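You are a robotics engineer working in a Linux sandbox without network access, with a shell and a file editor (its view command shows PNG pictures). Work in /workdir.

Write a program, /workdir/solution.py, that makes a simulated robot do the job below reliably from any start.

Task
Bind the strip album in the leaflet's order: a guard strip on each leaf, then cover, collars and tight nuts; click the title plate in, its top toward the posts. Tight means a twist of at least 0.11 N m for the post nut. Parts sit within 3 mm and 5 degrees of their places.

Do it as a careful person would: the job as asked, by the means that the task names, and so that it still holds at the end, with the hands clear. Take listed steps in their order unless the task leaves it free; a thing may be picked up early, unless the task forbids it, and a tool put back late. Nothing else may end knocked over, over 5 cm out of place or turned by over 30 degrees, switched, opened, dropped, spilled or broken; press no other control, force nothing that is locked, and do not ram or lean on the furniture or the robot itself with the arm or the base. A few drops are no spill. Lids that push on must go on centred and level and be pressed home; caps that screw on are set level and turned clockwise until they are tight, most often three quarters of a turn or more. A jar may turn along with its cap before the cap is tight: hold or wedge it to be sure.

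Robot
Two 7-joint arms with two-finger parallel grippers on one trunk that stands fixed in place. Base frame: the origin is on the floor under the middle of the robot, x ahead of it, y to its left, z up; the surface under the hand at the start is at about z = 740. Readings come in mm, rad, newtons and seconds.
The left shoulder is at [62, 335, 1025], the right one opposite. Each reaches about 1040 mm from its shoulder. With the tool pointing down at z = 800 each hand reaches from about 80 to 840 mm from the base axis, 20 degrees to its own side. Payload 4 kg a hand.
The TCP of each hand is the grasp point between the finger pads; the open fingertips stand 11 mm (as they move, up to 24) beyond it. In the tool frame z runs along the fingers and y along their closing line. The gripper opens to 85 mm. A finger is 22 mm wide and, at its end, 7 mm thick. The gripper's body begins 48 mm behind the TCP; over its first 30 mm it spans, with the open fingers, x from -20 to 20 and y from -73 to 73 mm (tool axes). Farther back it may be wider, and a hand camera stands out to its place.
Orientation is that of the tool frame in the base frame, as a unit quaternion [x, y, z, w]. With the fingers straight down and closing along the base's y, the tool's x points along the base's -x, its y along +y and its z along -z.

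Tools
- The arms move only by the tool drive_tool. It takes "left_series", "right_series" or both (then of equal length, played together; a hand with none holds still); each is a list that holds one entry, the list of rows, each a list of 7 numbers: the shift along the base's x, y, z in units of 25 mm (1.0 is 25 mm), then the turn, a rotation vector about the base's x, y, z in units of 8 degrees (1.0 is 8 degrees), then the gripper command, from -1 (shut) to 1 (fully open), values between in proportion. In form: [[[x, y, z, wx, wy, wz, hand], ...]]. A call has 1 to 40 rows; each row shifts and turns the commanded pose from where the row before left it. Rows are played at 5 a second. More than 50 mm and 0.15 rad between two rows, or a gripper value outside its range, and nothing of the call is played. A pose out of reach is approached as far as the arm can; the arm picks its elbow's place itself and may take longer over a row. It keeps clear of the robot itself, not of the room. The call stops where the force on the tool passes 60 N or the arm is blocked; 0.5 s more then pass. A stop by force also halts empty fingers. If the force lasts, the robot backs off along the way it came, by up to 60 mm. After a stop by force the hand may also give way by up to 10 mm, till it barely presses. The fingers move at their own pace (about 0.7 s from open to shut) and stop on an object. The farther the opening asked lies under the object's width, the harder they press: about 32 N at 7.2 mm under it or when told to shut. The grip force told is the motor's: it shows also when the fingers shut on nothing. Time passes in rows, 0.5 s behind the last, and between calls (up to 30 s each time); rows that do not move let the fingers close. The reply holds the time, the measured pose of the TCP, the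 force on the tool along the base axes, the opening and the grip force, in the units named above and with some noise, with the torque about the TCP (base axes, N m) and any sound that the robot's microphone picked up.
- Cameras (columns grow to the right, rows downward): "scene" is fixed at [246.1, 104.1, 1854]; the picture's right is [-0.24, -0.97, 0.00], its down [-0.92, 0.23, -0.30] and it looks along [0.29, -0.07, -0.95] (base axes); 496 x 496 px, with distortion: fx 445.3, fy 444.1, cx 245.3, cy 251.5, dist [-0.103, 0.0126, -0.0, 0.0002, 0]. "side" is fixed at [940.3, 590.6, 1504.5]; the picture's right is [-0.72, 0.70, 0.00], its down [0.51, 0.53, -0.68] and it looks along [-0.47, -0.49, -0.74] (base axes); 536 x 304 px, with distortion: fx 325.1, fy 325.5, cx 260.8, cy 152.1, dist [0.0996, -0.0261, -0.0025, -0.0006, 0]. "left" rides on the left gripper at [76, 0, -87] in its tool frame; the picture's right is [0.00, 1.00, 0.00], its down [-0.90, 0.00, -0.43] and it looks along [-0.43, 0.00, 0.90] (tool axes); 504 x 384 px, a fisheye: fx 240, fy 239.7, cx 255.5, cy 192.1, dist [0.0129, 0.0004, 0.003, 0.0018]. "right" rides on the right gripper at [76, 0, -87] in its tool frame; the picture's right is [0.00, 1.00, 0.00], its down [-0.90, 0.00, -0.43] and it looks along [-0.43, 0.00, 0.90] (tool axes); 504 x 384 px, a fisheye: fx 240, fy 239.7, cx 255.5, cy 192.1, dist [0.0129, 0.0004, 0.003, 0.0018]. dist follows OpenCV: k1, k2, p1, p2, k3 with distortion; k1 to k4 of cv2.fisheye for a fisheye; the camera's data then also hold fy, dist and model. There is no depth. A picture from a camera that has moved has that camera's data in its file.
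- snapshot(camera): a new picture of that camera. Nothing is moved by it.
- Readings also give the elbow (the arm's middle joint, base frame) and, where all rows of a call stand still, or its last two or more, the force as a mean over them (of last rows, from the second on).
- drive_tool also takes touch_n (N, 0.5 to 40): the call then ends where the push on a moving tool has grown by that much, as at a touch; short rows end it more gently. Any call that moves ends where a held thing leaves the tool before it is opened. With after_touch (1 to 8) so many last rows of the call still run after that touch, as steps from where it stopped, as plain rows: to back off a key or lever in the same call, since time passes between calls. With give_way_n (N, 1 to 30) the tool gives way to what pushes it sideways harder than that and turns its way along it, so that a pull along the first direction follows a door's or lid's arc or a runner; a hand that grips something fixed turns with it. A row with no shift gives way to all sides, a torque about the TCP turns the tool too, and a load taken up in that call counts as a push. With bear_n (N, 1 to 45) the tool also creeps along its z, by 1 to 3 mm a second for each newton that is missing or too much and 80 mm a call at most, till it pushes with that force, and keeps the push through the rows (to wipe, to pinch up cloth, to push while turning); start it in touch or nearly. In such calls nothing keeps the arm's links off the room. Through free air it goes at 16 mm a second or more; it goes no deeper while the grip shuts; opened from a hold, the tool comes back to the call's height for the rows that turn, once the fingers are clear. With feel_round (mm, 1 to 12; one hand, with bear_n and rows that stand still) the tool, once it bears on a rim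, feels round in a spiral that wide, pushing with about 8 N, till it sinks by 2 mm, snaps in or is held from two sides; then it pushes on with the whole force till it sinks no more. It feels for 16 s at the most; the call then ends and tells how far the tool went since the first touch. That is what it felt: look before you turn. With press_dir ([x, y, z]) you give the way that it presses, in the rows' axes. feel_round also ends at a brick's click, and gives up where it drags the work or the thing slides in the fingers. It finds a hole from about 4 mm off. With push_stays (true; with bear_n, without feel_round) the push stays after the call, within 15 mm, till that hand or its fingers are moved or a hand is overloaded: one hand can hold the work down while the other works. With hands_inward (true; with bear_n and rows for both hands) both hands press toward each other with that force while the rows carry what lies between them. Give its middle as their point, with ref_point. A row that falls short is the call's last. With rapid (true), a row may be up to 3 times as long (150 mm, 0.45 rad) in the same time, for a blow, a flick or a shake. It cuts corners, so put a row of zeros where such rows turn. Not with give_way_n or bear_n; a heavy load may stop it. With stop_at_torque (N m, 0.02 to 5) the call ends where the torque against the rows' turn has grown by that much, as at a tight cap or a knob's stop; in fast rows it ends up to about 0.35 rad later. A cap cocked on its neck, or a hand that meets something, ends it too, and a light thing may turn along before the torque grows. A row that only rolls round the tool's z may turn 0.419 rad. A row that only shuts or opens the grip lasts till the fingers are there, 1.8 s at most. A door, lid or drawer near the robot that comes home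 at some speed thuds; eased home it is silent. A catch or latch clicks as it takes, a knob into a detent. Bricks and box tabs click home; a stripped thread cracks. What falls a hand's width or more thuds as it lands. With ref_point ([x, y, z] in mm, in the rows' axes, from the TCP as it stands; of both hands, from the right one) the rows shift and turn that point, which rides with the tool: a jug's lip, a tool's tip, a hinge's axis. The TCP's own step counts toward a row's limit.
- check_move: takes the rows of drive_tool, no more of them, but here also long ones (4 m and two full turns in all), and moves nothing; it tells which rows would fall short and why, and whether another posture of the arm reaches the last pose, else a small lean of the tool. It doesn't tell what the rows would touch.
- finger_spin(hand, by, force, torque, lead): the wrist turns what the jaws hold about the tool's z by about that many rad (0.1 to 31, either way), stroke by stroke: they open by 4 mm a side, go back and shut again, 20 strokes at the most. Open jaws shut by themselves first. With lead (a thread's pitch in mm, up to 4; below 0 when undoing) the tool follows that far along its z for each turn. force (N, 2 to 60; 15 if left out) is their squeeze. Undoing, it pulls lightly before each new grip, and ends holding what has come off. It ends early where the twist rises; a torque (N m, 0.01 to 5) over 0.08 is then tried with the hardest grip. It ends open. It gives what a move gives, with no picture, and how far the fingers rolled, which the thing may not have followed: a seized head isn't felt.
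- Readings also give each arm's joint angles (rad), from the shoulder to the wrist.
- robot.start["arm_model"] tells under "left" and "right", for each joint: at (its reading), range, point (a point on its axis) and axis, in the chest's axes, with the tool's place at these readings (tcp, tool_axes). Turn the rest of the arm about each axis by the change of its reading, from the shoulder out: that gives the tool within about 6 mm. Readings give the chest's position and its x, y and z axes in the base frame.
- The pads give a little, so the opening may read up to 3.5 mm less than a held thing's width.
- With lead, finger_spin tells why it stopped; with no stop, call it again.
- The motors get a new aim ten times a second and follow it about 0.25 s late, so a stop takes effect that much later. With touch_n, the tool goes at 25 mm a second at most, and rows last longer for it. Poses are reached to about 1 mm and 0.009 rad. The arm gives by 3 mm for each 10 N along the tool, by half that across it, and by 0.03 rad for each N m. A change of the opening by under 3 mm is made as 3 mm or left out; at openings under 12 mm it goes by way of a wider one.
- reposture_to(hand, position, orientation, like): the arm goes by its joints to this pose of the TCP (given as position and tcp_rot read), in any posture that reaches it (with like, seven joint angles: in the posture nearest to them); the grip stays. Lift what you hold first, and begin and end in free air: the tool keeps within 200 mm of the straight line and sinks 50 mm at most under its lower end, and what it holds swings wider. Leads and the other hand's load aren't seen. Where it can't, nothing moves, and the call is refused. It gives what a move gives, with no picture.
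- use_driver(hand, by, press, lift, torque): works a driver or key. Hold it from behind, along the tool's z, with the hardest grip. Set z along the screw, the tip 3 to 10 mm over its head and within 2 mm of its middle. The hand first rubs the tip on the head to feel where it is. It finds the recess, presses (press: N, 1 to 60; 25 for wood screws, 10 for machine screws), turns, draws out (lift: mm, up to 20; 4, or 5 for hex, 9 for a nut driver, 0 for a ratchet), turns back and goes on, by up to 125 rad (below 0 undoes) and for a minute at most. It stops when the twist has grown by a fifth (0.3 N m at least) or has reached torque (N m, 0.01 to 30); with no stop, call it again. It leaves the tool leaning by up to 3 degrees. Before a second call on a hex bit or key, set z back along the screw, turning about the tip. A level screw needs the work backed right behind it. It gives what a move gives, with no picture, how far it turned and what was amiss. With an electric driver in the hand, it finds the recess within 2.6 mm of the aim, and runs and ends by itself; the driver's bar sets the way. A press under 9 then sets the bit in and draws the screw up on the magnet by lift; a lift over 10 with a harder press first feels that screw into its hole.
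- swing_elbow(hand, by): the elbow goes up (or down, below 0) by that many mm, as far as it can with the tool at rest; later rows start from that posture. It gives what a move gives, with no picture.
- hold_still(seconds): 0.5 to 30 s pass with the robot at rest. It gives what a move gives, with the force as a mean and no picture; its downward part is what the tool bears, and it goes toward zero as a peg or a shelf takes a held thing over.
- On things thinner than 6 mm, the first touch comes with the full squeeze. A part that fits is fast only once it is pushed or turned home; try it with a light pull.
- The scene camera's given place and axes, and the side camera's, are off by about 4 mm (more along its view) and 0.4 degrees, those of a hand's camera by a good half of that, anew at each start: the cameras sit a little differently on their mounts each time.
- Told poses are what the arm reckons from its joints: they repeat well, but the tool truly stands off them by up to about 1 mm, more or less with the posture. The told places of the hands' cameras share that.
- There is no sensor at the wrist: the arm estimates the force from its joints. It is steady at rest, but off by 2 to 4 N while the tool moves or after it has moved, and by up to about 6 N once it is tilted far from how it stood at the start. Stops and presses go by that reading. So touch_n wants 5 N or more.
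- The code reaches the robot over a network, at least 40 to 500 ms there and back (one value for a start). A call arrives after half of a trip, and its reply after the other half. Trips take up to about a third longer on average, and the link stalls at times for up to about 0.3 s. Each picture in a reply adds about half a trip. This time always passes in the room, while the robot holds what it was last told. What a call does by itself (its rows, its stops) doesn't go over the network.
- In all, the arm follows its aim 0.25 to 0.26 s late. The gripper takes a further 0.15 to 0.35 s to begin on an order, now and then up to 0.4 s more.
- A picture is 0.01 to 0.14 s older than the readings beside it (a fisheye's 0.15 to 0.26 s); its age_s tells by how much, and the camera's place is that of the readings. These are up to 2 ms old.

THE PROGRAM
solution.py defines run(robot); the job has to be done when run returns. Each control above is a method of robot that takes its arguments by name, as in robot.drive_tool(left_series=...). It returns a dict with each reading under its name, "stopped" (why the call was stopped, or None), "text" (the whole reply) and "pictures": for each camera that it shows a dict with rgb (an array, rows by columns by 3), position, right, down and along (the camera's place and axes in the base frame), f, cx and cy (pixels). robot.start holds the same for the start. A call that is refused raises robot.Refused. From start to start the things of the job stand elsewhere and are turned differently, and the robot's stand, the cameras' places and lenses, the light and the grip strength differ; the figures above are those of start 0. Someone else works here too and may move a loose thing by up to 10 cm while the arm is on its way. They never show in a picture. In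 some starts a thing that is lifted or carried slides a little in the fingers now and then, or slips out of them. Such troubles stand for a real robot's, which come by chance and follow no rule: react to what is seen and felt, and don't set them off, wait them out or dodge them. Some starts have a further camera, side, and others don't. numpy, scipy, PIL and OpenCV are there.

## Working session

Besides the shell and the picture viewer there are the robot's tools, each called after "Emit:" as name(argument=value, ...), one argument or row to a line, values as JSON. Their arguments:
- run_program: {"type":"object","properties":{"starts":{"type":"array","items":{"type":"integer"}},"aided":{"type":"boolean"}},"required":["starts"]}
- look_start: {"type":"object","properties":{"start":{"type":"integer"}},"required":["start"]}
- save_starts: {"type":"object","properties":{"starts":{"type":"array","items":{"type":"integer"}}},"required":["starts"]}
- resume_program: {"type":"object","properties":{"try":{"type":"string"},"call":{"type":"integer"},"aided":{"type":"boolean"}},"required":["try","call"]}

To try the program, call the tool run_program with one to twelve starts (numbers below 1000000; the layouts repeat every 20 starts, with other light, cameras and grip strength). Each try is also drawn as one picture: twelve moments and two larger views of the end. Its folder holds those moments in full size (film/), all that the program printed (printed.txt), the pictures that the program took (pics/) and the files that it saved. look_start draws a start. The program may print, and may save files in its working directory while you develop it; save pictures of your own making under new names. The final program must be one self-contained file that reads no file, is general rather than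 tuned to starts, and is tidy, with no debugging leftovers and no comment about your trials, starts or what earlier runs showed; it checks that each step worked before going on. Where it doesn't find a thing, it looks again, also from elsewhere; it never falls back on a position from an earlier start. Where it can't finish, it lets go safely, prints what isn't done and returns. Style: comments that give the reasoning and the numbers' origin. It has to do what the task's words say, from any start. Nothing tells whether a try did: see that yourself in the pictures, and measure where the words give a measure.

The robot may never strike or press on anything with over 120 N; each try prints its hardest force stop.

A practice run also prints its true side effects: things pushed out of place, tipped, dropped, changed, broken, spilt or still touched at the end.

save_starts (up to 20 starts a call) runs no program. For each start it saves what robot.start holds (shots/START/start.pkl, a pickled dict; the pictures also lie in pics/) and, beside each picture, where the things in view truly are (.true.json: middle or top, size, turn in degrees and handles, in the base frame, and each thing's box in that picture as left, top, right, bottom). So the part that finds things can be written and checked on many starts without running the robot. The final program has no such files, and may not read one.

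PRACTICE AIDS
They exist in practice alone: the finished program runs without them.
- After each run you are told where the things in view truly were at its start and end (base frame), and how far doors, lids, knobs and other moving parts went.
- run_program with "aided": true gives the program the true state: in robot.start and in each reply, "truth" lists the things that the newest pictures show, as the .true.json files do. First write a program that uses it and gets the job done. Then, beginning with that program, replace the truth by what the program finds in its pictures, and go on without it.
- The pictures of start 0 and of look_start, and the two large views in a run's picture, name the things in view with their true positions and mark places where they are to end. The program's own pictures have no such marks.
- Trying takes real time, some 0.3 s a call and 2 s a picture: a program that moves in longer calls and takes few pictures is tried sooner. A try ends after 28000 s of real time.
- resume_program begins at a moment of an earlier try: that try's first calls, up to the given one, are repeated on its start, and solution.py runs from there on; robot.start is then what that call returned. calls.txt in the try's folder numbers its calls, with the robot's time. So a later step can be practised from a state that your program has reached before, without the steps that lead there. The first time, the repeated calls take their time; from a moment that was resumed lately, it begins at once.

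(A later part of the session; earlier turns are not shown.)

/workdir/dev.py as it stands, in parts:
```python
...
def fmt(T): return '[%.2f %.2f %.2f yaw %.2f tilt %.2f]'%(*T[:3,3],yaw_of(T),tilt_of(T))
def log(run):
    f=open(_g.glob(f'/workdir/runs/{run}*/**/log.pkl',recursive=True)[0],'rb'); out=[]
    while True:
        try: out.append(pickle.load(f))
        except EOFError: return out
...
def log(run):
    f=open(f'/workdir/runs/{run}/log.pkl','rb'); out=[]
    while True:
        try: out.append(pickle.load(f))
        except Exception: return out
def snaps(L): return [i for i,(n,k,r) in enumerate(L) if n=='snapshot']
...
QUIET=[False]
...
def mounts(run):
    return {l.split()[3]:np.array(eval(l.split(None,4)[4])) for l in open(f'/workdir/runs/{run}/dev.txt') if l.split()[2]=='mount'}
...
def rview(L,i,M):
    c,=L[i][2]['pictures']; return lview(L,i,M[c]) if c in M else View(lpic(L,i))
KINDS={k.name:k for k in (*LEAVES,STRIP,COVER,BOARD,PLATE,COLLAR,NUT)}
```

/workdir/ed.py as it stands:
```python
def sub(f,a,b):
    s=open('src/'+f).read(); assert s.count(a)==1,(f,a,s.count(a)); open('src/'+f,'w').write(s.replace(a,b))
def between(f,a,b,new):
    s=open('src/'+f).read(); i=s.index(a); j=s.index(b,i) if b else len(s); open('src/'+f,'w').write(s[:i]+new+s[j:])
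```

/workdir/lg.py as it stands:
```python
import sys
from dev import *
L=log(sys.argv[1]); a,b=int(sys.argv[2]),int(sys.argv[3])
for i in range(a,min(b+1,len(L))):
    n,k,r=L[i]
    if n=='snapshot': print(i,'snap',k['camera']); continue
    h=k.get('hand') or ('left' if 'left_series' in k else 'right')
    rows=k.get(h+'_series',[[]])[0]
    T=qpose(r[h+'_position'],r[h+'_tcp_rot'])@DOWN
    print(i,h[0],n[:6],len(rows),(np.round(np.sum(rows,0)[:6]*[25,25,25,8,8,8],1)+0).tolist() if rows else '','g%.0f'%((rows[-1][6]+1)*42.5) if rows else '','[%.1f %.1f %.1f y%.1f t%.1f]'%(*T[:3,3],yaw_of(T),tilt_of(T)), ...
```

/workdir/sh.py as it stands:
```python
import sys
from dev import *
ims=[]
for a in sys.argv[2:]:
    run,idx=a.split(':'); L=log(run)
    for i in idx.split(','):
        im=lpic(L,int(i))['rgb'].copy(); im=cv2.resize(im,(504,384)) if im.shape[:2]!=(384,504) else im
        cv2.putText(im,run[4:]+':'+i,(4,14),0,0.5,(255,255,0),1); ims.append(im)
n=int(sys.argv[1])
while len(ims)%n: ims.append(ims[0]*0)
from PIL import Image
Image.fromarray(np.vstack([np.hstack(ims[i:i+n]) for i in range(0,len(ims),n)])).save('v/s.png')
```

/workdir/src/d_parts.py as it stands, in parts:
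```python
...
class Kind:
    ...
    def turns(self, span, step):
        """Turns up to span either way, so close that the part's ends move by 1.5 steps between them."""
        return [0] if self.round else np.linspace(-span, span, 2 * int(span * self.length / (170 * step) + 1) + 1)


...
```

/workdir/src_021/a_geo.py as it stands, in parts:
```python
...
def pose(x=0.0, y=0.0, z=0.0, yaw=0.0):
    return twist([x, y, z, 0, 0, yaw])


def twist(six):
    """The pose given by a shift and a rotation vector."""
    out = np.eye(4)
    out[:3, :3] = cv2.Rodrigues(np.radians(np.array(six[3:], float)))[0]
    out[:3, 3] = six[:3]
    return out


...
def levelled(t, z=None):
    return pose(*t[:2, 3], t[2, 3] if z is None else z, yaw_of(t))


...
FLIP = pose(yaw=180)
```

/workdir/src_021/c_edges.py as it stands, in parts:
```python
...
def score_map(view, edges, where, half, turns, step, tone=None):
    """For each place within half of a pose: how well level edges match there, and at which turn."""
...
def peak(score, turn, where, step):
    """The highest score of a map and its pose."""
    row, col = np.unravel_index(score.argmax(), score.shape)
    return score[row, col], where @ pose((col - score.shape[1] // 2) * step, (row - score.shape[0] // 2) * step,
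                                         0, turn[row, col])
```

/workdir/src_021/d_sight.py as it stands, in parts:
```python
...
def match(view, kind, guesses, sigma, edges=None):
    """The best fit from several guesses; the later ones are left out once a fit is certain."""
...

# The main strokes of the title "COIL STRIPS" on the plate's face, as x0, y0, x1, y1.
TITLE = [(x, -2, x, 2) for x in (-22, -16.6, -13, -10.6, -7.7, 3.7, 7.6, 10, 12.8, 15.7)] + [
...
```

```bash
cd /workdir && awk '$1>=36 && $1<=64' runs/023_start6/dev.txt | cut -c1-150; python - <<'E'
from dev import *
L=log('023_start6'); print([i for i in snaps(L) if i>36][:8])
E
awk '$1>=248 && $1<=275' runs/023_start18/dev.txt | cut -c1-150
```

```text
37 116s   measure yellow leaf [645.2 -157.5 750.5 y-89.1 t1.1] 0.99 288
37 116s   plan right [650.7 -157.5 761.5 y90.9 t0.0] 1.3 77.0
39 118s   measure yellow leaf [645.0 -157.7 750.3 y-89.2 t0.3] 0.97 285
39 118s   agree [645.0 -157.7 750.0 y-89.2 t0.0] 0.3
39 118s   plan right [650.5 -157.6 761.5 y90.8 t0.0] 1.3 77.0
41 121s   feel right [-0.4 0.1 0.1 -0.2 0.2 -0.2] False
42 124s   grip right yellow leaf 56.0 [0.3 0.0 -12.1 -0.0 -0.0 -180.0]
43 127s TROUBLE the yellow leaf is not in the fingers
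43 127s == yellow leaf 0
44 129s   plan right [566.0 -40.6 759.7 y-176.3 t0.0] -0.7 66.0
46 131s   measure yellow leaf [579.0 -52.8 745.9 y-9.6 t11.9] 0.99 289
46 131s   plan right [579.0 -52.8 760.0 y170.4 t0.0] 32.0 66.0
48 133s   measure yellow leaf [579.3 -52.0 746.7 y-9.7 t12.0] 0.98 285
48 133s   agree [579.3 -52.0 746.7 y-9.7 t12.0] 0.8
48 133s   plan right [579.3 -52.0 760.0 y170.3 t0.0] 31.0 66.0
50 138s   feel right [-0.2 -3.3 10.1 -0.4 0.1 0.2] True
50 138s TROUBLE something is in the way of the yellow leaf
50 138s == yellow leaf 0
50 138s   plan right [579.3 -52.0 760.0 y170.3 t0.0] 37.0 66.0
52 140s   measure yellow leaf [577.9 -53.5 745.8 y-10.4 t12.3] 0.99 288
52 140s   plan right [577.9 -53.5 760.0 y169.6 t0.0] 37.0 66.0
54 142s   measure yellow leaf [577.9 -53.2 746.4 y-10.3 t12.1] 0.96 285
54 142s   agree [577.9 -53.2 746.4 y-10.3 t12.1] 0.3
54 142s   plan right [577.9 -53.2 760.0 y169.7 t0.0] 37.0 66.0
56 148s   feel right [0.1 -0.8 11.4 0.1 -0.2 -0.2] True
56 148s TROUBLE something is in the way of the yellow leaf
56 148s == yellow leaf 0
56 148s   plan right [577.9 -53.2 760.0 y169.7 t0.0] 43.0 66.0
57 150s   astray right [-0.4  1.7  0.6 -0.2  0.4  0.3]
59 151s   measure yellow leaf [577.3 -55.3 746.0 y-11.5 t14.3] 0.98 288
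59 151s   plan right [577.3 -55.3 760.0 y168.5 t0.0] 43.0 66.0
61 153s   measure yellow leaf [577.5 -55.2 745.9 y-11.3 t14.1] 0.96 285
61 153s   agree [577.5 -55.2 745.9 y-11.3 t14.1] 0.2
61 153s   plan right [577.5 -55.2 760.0 y168.7 t0.0] 43.0 66.0
63 158s   feel right [0.2 -3.3 8.8 -0.4 -0.2 -0.0] True
63 158s TROUBLE something is in the way of the yellow leaf
63 158s == yellow leaf 0
63 158s   plan right [577.5 -55.2 760.0 y168.7 t0.0] 49.0 66.0
[37, 39, 46, 48, 52, 54, 59, 61]
248 525s   feel right [-0.1 0.2 -0.4 -0.0 -0.0 -0.0] False
249 527s   grip right orange leaf 56.0 [0.1 0.0 -12.4 0.0 0.0 0.0]
251 531s   load [-0.5 0.3 0.1 -1.1 -0.4 0.3] 0.96 56.0
251 531s   measure guard strip [409.7 -59.3 768.0 y-170.8 t0.0] 0.9 100
251 531s   track [0.9 -0.5 0.0 0.0 0.0 0.2] posts [0.5 0.3 -0.0 0.0 0.0 -0.0] 0.89 109
253 534s   load [-0.1 -0.0 -0.1 -0.1 -0.0 0.0] 0.96 56.0
256 537s   load [0.0 0.0 0.4 -0.0 -2.8 -0.0] 0.97 56.0
256 537s   entered 65.7
256 537s TROUBLE the orange leaf caught on a post
256 537s == orange leaf 0
256 537s set down orange leaf [370.0 102.9 762.1 y-93.2 t3.4]
258 548s   feel right [-0.3 0.5 5.5 0.1 0.2 -0.3] True
259 549s   plan right [365.6 104.3 767.1 y-93.1 t0.0] -0.2 77.0
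262 553s   measure orange leaf [370.7 103.1 749.2 y-93.2 t0.7] 1.0 289
262 553s   plan right [365.2 103.4 761.3 y-93.2 t0.0] -0.2 77.0
264 555s   measure orange leaf [371.0 103.2 749.5 y-93.1 t0.5] 0.99 285
264 555s   agree [371.0 103.3 749.9 y-93.1 t0.0] 0.4
264 555s   plan right [365.5 103.6 761.4 y-93.1 t0.0] -0.2 77.0
266 559s   feel right [-0.4 0.8 -0.2 -0.2 -0.0 0.0] False
267 561s   grip right orange leaf 56.0 [0.8 0.0 -12.4 0.0 0.0 0.0]
269 565s   load [-0.5 0.3 0.2 -0.9 -0.7 0.3] 0.95 56.0
269 565s   measure guard strip [409.1 -59.6 768.0 y-170.6 t0.0] 0.9 100
269 565s   track [0.3 -0.1 0.0 0.0 0.0 0.3] posts [0.4 0.3 -0.1 0.0 0.0 0.0] 0.89 108
271 567s   load [-0.3 0.0 0.4 -0.1 0.3 -0.1] 0.94 56.0
274 570s   load [-0.1 0.0 -0.0 -0.6 -0.0 0.1] 0.95 56.0
274 570s   entered 60.5
275 575s   wriggle [-0.1 -0.4 1.3 0.1 0.2 -0.1]
```

```bash
cd /workdir && python - <<'E'
from dev import *
print([i for i in snaps(log('023_start18')) if i>136][:8])
E
python sh.py 3 023_start6:46,48,61 023_start18:138,147,149
```

```text
[139, 141, 143, 145, 147, 149, 158, 160]Traceback (most recent call last):
  File "/workdir/sh.py", line 7, in <module>
    im=lpic(L,int(i))['rgb'].copy(); im=cv2.resize(im,(504,384)) if im.shape[:2]!=(384,504) else im
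       ~~~~^^^^^^^^^^
  File "/workdir/dev.py", line 24, in lpic
    P=L[i][2]['pictures']; p=dict(P[c] if c else list(P.values())[0]); p['rgb']=cv2.imdecode(p['png'],1); return p
                                                 ~~~~~~~~~~~~~~~~^^^
IndexError: list index out of range
```

View /workdir/v/s.png

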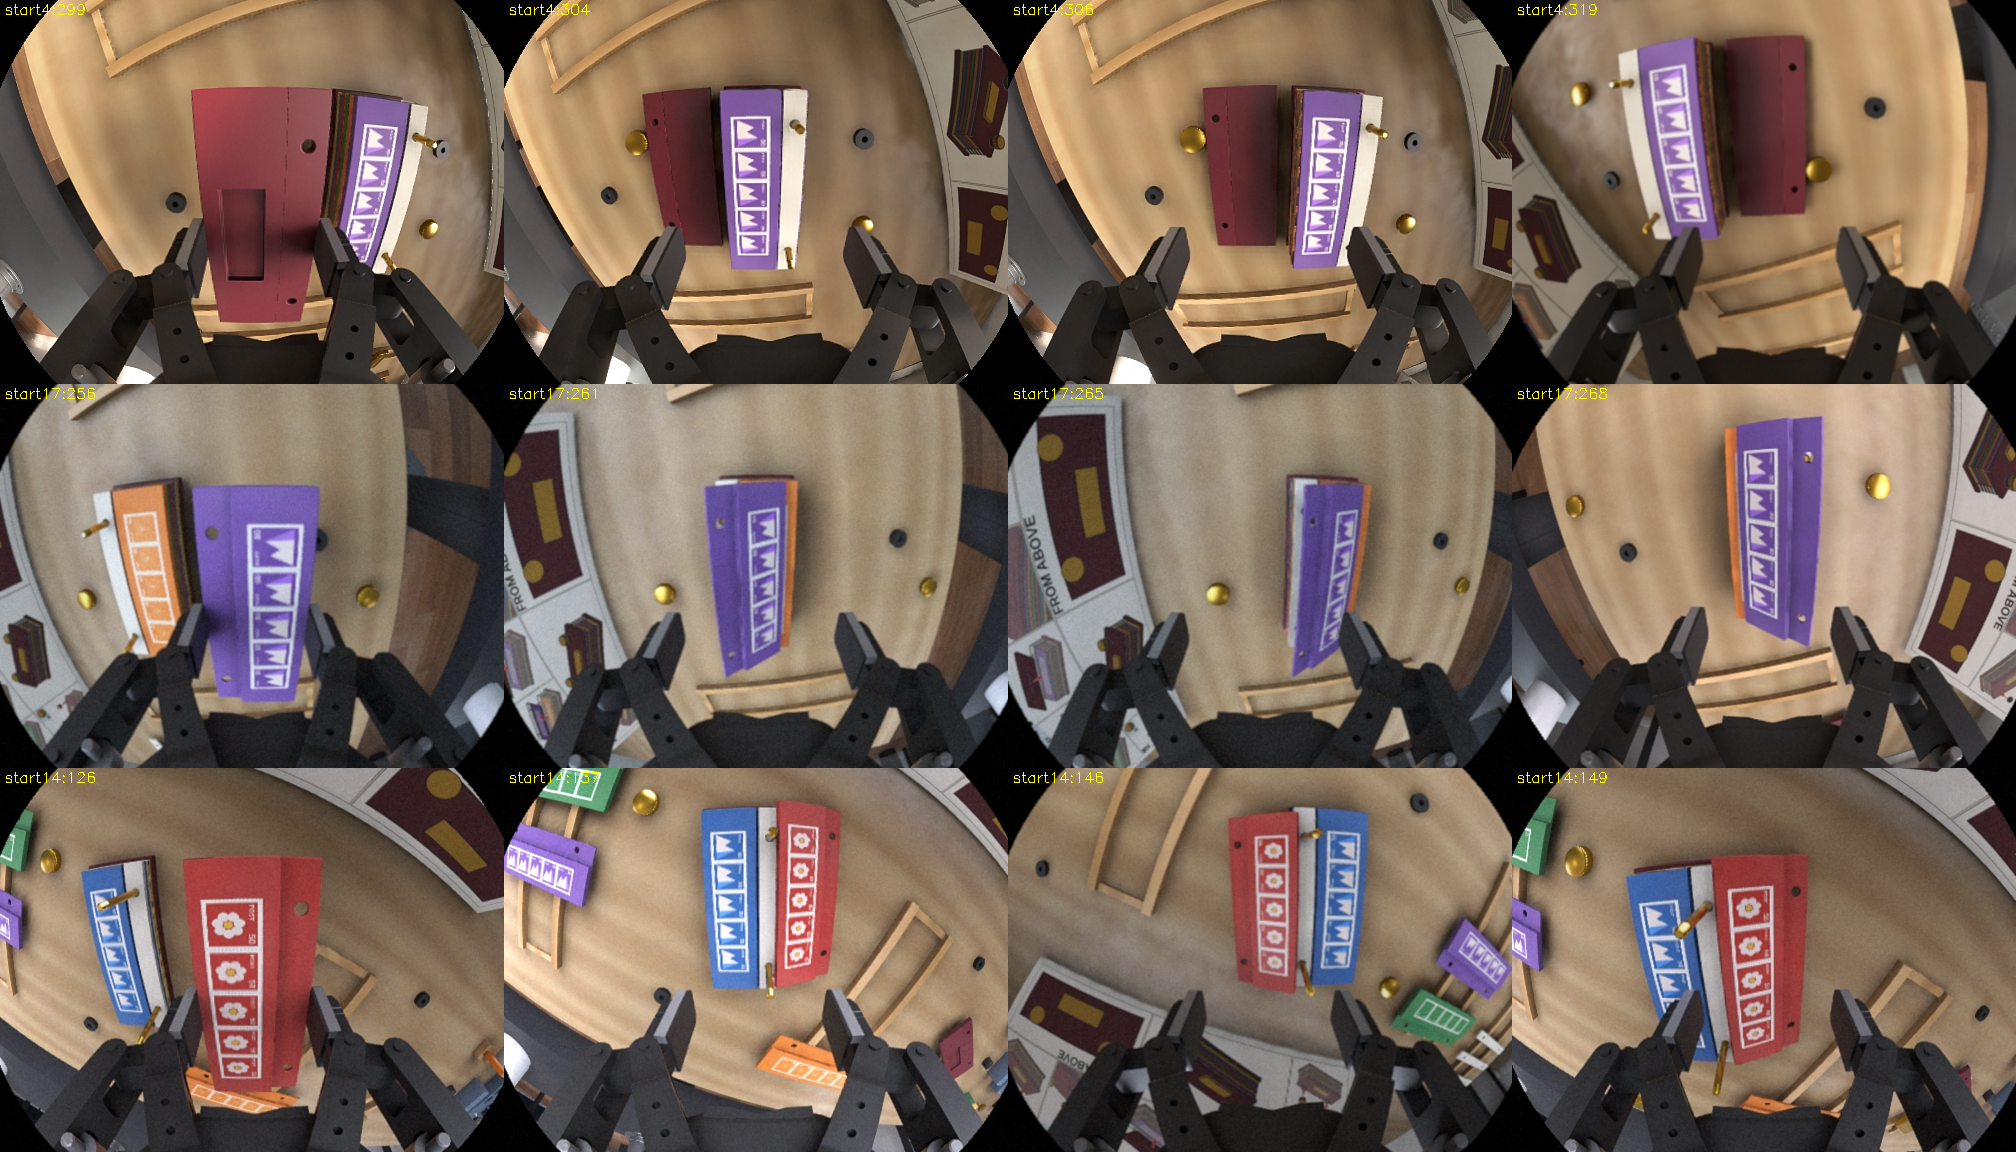

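```bash
cd /workdir && python sh.py 3 023_start6:46,48,61 023_start18:139,147,149
```

```text
(no output)
```

View /workdir/v/s.png

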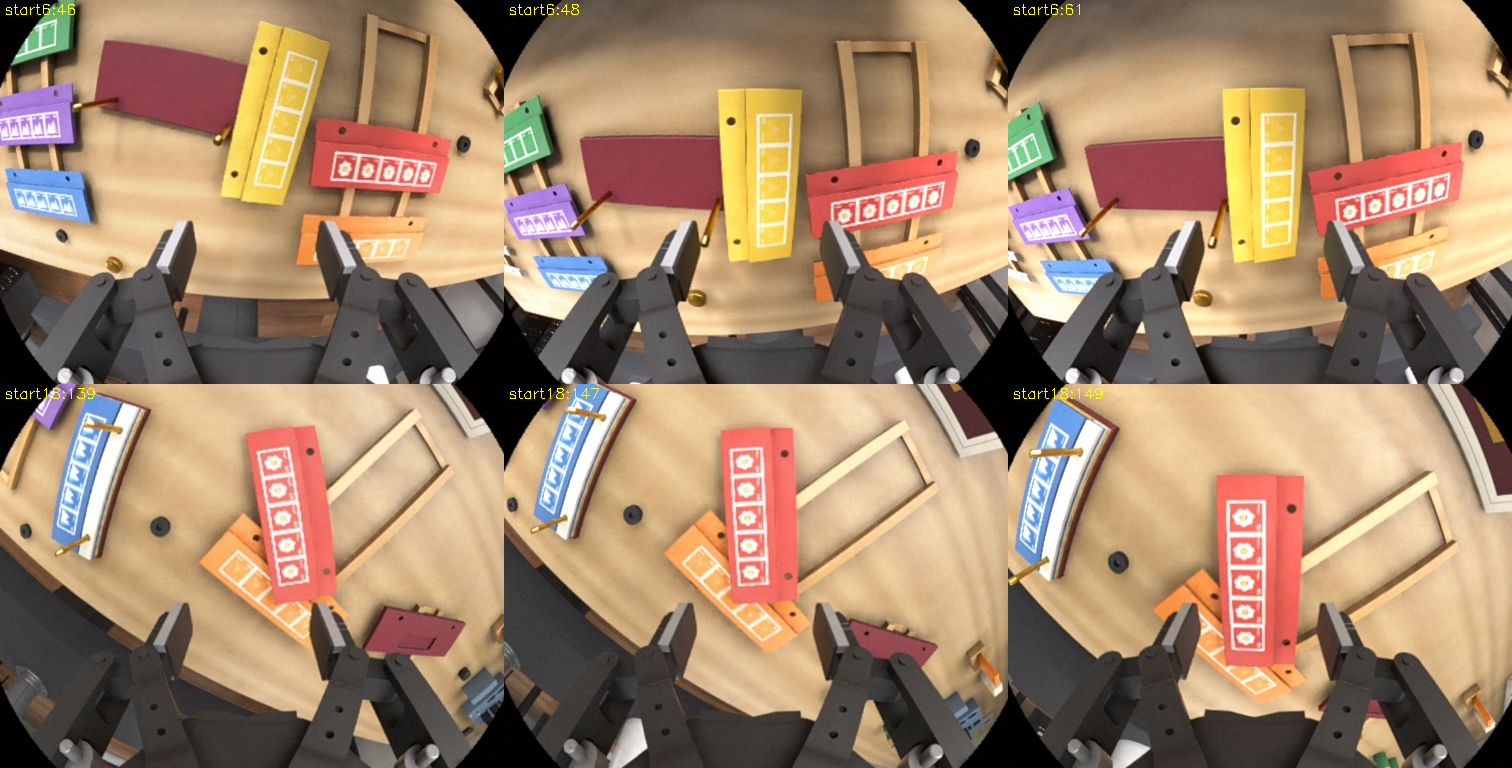

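```bash
cd /workdir && for e in 14:125:150 17:255:275 4:298:325 172:54:70 18:89:100; do IFS=: read s a b <<<$e; echo "--- $s"; awk -v a=$a -v b=$b '$1>=a && $1<=b' runs/021_start$s/dev.txt | cut -c1-130; done
```

```text
--- 14
126 280s   load [-0.3 0.2 -0.1 -1.1 -0.1 0.1] 0.89 56.1
126 280s   measure guard strip [532.7 -8.1 756.1 y-151.7 t0.0] 0.97 113
126 280s   track [-0.3 0.2 0.1 0.0 0.0 0.4] posts [-0.4 -0.0 -0.0 0.0 0.0 -0.1] 0.84 92
127 282s TROUBLE the red leaf is not in the fingers
127 282s == red leaf 0
135 293s   plan right [529.3 -1.0 776.5 y-151.8 t0.0] -1.0
137 296s   measure red leaf [528.5 0.2 754.8 y-151.8 t1.9] 0.55 288
143 304s   leaf [549.3 -33.0 750.0 y27.0 t0.0] 0.71 [0.62 0.69]
143 304s   leaf [521.3 11.0 750.0 y27.0 t0.0] 0.85 [  0.58 218.6 ]
143 304s   leaf [523.6 9.7 760.0 y-151.8 t0.0] 0.86 [  0.58 218.54]
143 304s   leaf [555.2 -32.3 760.0 y-151.8 t0.0] 0.77 [0.62 0.7 ]
143 304s   plan left [549.3 -33.0 766.5 y27.0 t0.0] 49.7
146 320s   measure red leaf [551.1 -33.1 751.1 y-152.3 t22.9] 0.99 281
146 320s   plan right [551.1 -33.1 759.7 y-152.3 t0.0] 47.7
149 331s   measure red leaf [551.5 -32.6 751.8 y-151.6 t24.1] 0.96 278
149 331s   agree [551.5 -32.6 751.8 y-151.6 t24.1] 0.6
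149 331s   plan right [551.5 -32.6 759.7 y-151.6 t0.0] 46.7
--- 17
256 524s   load [0.3 -0.0 0.2 -1.1 -0.0 0.1] 0.97 56.0
256 524s   measure guard strip [611.9 -74.8 774.1 y-99.2 t0.0] 0.97 121
256 524s   track [0.3 0.3 0.1 0.0 0.0 -0.2] posts [-0.1 -0.3 -0.1 0.0 0.0 0.1] 0.86 102
257 526s TROUBLE the purple leaf is not in the fingers
257 526s == purple leaf 0
261 530s   measure purple leaf [599.0 -71.7 777.9 y81.3 t5.6] 0.52 286
263 532s   measure purple leaf [591.9 -72.4 772.1 y-98.1 t3.8] 0.56 253
265 535s   measure purple leaf [599.4 -70.3 778.9 y-98.5 t14.8] 0.6 254
265 535s   plan right [592.0 -71.2 794.5 y-99.0 t0.0] 0.5
268 545s   measure purple leaf [595.1 -72.6 791.8 y-99.1 t10.4] 0.63 286
--- 4
299 612s   load [-0.1 -0.1 -0.5 0.1 -0.0 0.0] 0.93 58.1
299 612s   measure guard strip [550.5 19.1 780.0 y-105.8 t0.0] 0.97 110
299 612s   track [0.1 -0.1 0.0 0.0 0.0 0.1] posts [-0.3 -0.2 -0.0 0.0 0.0 -0.1] 0.97 59
300 614s TROUBLE the cover is not in the fingers
300 614s == cover 0
304 618s   measure cover [529.4 25.0 779.6 y-109.5 t13.8] 0.6 245
306 621s   measure cover [533.1 21.8 778.8 y-107.2 t8.9] 0.65 213
308 624s   measure cover [514.3 29.1 787.4 y73.9 t12.7] 0.65 199
308 624s   plan right [513.7 30.0 804.2 y-106.0 t0.0] 0.5
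310 627s   measure cover [534.8 29.9 781.9 y-106.0 t1.7] 0.51 245
316 636s around cover [(0.72, '[465.7 46.0 750.0 y72.0 t0.0]'), (0.44, '[471.8 50.2 784.0 y-105.9 t0.0]'), (0.06, '[525.7 18.0 750
316 636s   plan left [465.7 46.0 770.2 y72.0 t0.0] 47.7
319 646s   measure cover [464.1 42.4 740.0 y74.8 t0.8] 0.64 250
--- 172
54 167s   feel right [-0.0 -0.2 0.4 -0.1 0.1 -0.1] False
55 169s   grip right yellow leaf 55.9 [0.1 0.0 -16.9 0.0 0.0 0.0]
56 172s TROUBLE the yellow leaf is not in the fingers
56 172s == yellow leaf 0
57 174s   plan right [582.3 -42.3 766.5 y-72.3 t0.0] 0.6
59 176s   measure yellow leaf [602.6 -28.2 740.3 y-72.3 t1.0] 0.99 289
59 176s   plan left [602.6 -28.0 759.7 y107.6 t0.0] 30.8
62 187s   measure yellow leaf [602.3 -28.2 740.0 y-72.8 t1.2] 1.0 285
62 187s   agree [602.3 -28.2 739.9 y-72.9 t0.0] 0.3
62 187s   plan left [602.3 -28.2 759.7 y107.1 t0.0] 29.8
64 190s   feel left [-0.1 -1.7 3.5 -0.6 -0.2 0.5] False
65 192s TROUBLE the yellow leaf is not in the fingers
65 192s == yellow leaf 0
66 194s   plan left [606.6 -28.4 766.5 y107.1 t0.0] 5.6
68 197s   measure yellow leaf [598.5 -30.3 739.9 y-72.5 t2.3] 1.0 289
68 197s   plan left [598.6 -30.4 759.7 y107.5 t0.0] 35.8
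70 200s   measure yellow leaf [598.9 -30.1 739.3 y-72.5 t0.8] 0.99 285
70 200s   agree [598.9 -30.2 739.7 y-72.5 t0.0] 0.4
70 200s   plan left [598.9 -30.2 759.7 y107.5 t0.0] 35.8
--- 18
89 225s   feel right [-0.1 -0.1 -0.1 -0.1 0.2 -0.3] False
90 227s   grip right blue leaf 56.0 [0.1 0.0 -16.4 0.0 0.0 0.0]
91 228s TROUBLE the blue leaf is not in the fingers
91 228s == blue leaf 0
92 230s   plan right [370.5 103.4 766.5 y-93.6 t0.0] -0.2
94 232s   measure blue leaf [387.1 102.0 749.5 y-94.1 t0.2] 1.0 288
94 232s   plan right [387.1 102.0 766.2 y-94.1 t0.0] -0.2
96 234s   measure blue leaf [386.7 101.7 749.5 y-94.1 t0.7] 1.0 285
96 234s   agree [386.7 101.8 749.8 y-94.1 t0.0] 0.4
96 234s   plan right [386.7 101.8 766.3 y-94.1 t0.0] -0.2
98 237s   feel right [-0.2 -0.1 0.2 0.3 -0.2 -0.2] False
99 240s TROUBLE the blue leaf is not in the fingers
99 240s == blue leaf 0
100 241s   plan right [386.6 103.1 766.5 y-93.8 t0.0] 5.8
```

```bash
cd /workdir && python lg.py 021_start18 96 116 | cut -c1-220; python sh.py 3 021_start18:94,96,102 021_start172:59,62,68
```

```text
96 snap right
97 r drive_ 2 [-0.4, -0.1, -19.9, 0.0, -0.1, 0.0] g69 [386.5 101.8 789.0 y-94.3 t0.3] [-0.2, 1.9, 1.6] 0.0 gap 69.2 0.2    
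98 r drive_ 7 [0.1, 0.0, -22.2, 0.1, 0.1, 0.1] g69 [386.6 102.0 766.5 y-94.3 t0.3] [0.6, 2.3, -0.2] -0.14 gap 69.2 0.0    
99 r drive_ 2 [0.0, 0.0, 0.0, 0.0, 0.0, 0.0] g48 [386.4 103.1 772.1 y-93.8 t0.8] [0.3, 1.8, 0.5] -0.19 gap 49.3 0.0 stopped in row 2 (right hand): the held thing left the tool; the commanded pose is now the measured one 
100 r drive_ 2 [0.0, 0.0, 0.0, 0.0, 0.0, 0.0] g69 [386.4 103.2 771.9 y-93.8 t0.7] [-0.1, 1.3, 0.3] -0.2 gap 69.7 0.1    
101 r drive_ 7 [-2.1, -34.9, 77.9, -0.4, 0.7, 0.0] g69 [384.9 68.7 849.6 y-93.7 t0.0] [1.2, 2.6, 0.3] 0.06 gap 69.7 0.0    
102 snap right
103 r drive_ 6 [8.0, 34.4, -41.7, 0.0, 0.0, -1.0] g69 [393.0 103.0 808.2 y-94.8 t0.0] [1.3, -0.9, 0.5] -0.16 gap 69.7 0.0    
104 snap right
105 r drive_ 2 [-0.5, -0.1, -20.0, 0.0, 0.0, 0.0] g69 [392.1 102.6 787.6 y-94.8 t0.0] [0.6, 1.3, -0.2] -0.08 gap 69.7 0.0    
106 r drive_ 7 [0.0, 0.0, -21.8, 0.0, 0.0, 0.0] g69 [394.0 102.8 770.1 y-94.9 t0.4] [0.5, -0.4, 6.5] 0.03 gap 70.3 1.7    
107 r drive_ 2 [0.0, 0.0, 0.0, 0.0, 0.0, 0.0] g48 [394.1 104.6 775.4 y-94.9 t0.6] [1.7, -1.4, 14.8] -0.11 gap 50.4 5.0    
108 r drive_ 2 [0.0, 0.0, 0.0, 0.0, 0.0, 0.0] g69 [393.8 104.6 775.9 y-94.9 t0.5] [2.2, 0.6, -0.4] -0.04 gap 69.7 0.0    
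109 r drive_ 7 [-1.0, -33.1, 83.9, 0.0, 0.0, -0.1] g69 [391.0 69.3 850.0 y-94.9 t0.1] [-0.1, 3.8, 0.3] -0.1 gap 69.7 0.1    
110 snap right
111 r drive_ 6 [4.9, 34.5, -41.6, 0.0, 0.0, 0.6] g69 [396.1 104.1 808.8 y-94.5 t0.2] [0.7, 0.4, -1.1] -0.12 gap 69.7 0.0    
112 snap right
113 r drive_ 2 [-0.4, 0.0, -20.4, -0.1, 0.0, 0.2] g69 [395.9 104.4 788.4 y-94.5 t0.1] [0.3, 1.5, -1.2] 0.01 gap 69.7 0.1    
114 r drive_ 7 [-0.1, -0.1, -22.1, 0.0, 0.0, 0.1] g69 [397.2 104.7 770.9 y-94.5 t0.6] [0.5, 1.9, 0.1] -0.05 gap 70.0 0.1 stopped in row 7 (right hand): the force on the tool changed by as much as was asked; the commanded
115 r drive_ 2 [0.0, 0.0, 0.0, 0.0, 0.0, 0.0] g48 [396.8 106.2 775.1 y-94.5 t0.4] [-2.9, 0.4, 8.4] -0.06 gap 48.7 2.0    
116 r drive_ 2 [0.0, 0.0, 0.0, 0.0, 0.0, 0.0] g69 [397.1 106.0 775.7 y-94.5 t0.3] [-1.3, 1.0, -0.3] -0.06 gap 68.9 0.0    
```

View /workdir/v/s.png

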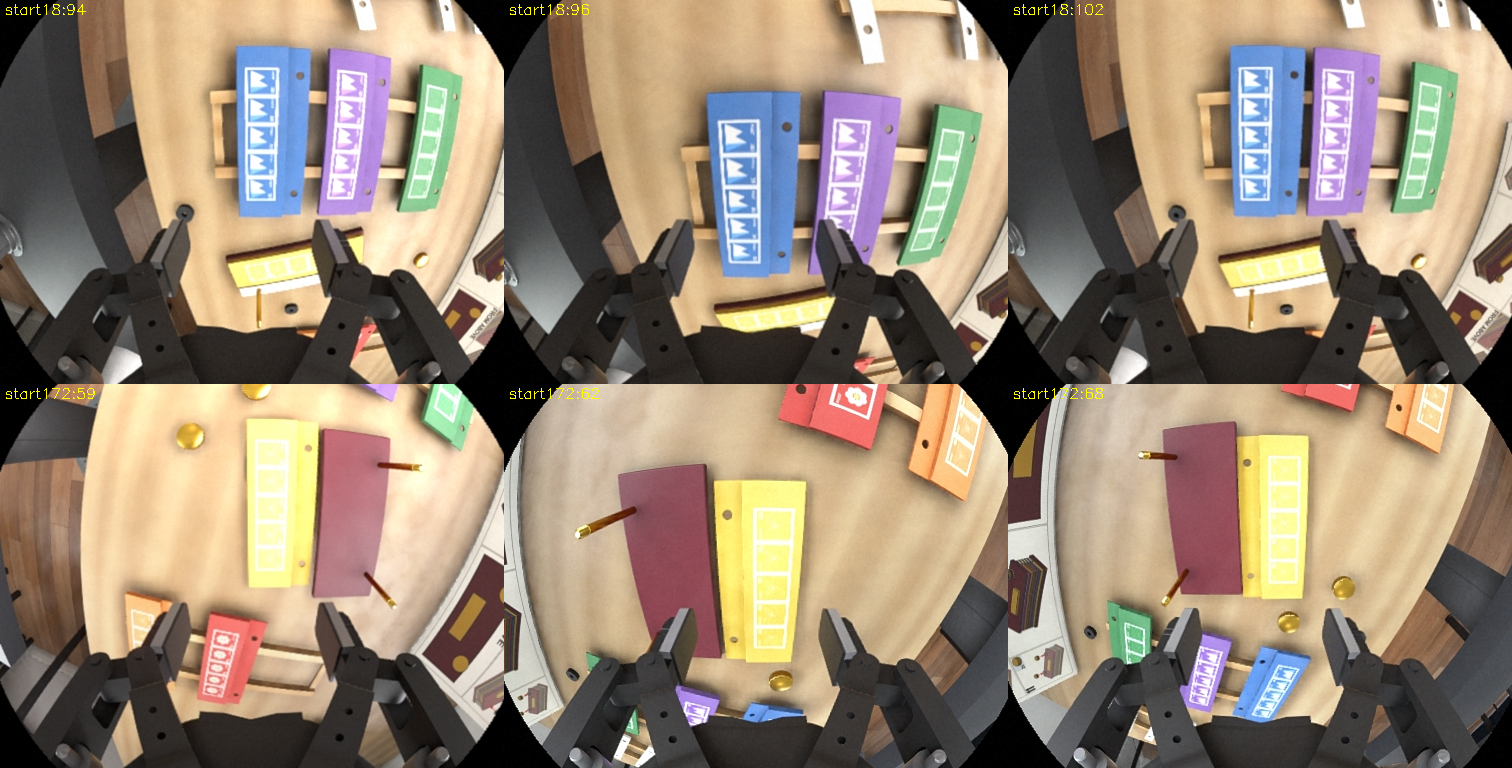

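```bash
cd /workdir && cp -r src src_023 && cat > e3.py <<'E'
from ed import *
sub('d_sight.py','''# The main strokes of the title''','''def measure_leaning(view, kind, guess, levels):
    """A long part within 50 mm and 24 degrees of a guess that has one edge on a level and may lean on something."""
    finds = []
    for roll, z in itertools.product((-60, -42, -22, 0, 22, 42, 60), levels):
        slope = levelled(guess, z + abs(np.sin(np.radians(roll))) * kind.width / 2) @ twist([0, 0, 0, roll, 0, 0])
        finds.append(peak(*score_map(view, kind.contour, slope, (50, 50), kind.turns(24, 2.5), 2.5, kind.tone), slope, 2.5))
    finds.sort(key=lambda found: -found[0])
    return match(view, kind, (rough @ turn for _, rough in finds[:6] for turn in (pose(), FLIP)), [6, 6, 10, 10, 8, 5])


# The main strokes of the title''')
E
python e3.py; cat > t45.py <<'E'
from dev import *
import time
QUIET[0]=True
for run,kind,idx,g,lv in (('021_start14','red leaf',(137,139,141,143,146,149),pose(529,-1,760,-151.8),[740,750,760,797]),('021_start17','purple leaf',(261,263,265,268,270,272,274),pose(592,-71,778,-99),[778,797]),('021_start4','cover',(304,306,308,319),pose(480,40,740,-106),[740,750])):
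    L=log(run); M=mounts(run)
    for i in idx:
        if L[i][0]!='snapshot': continue
        v=rview(L,i,M); t=time.time(); f=measure_leaning(v,KINDS[kind],g,lv)
        tr=[(t['middle'],t.get('yaw')) for t in L[i][2].get('truth',[]) if kind.split()[0] in t['name']]
        print(run,i,fmt(f.pose),round(f.support,2),f.count,'%.1fs'%(time.time()-t),tr)
E
python t45.py
```

```text
Traceback (most recent call last):
  File "/workdir/t45.py", line 9, in <module>
    tr=[(t['middle'],t.get('yaw')) for t in L[i][2].get('truth',[]) if kind.split()[0] in t['name']]
         ~^^^^^^^^^^
KeyError: 'middle'
```

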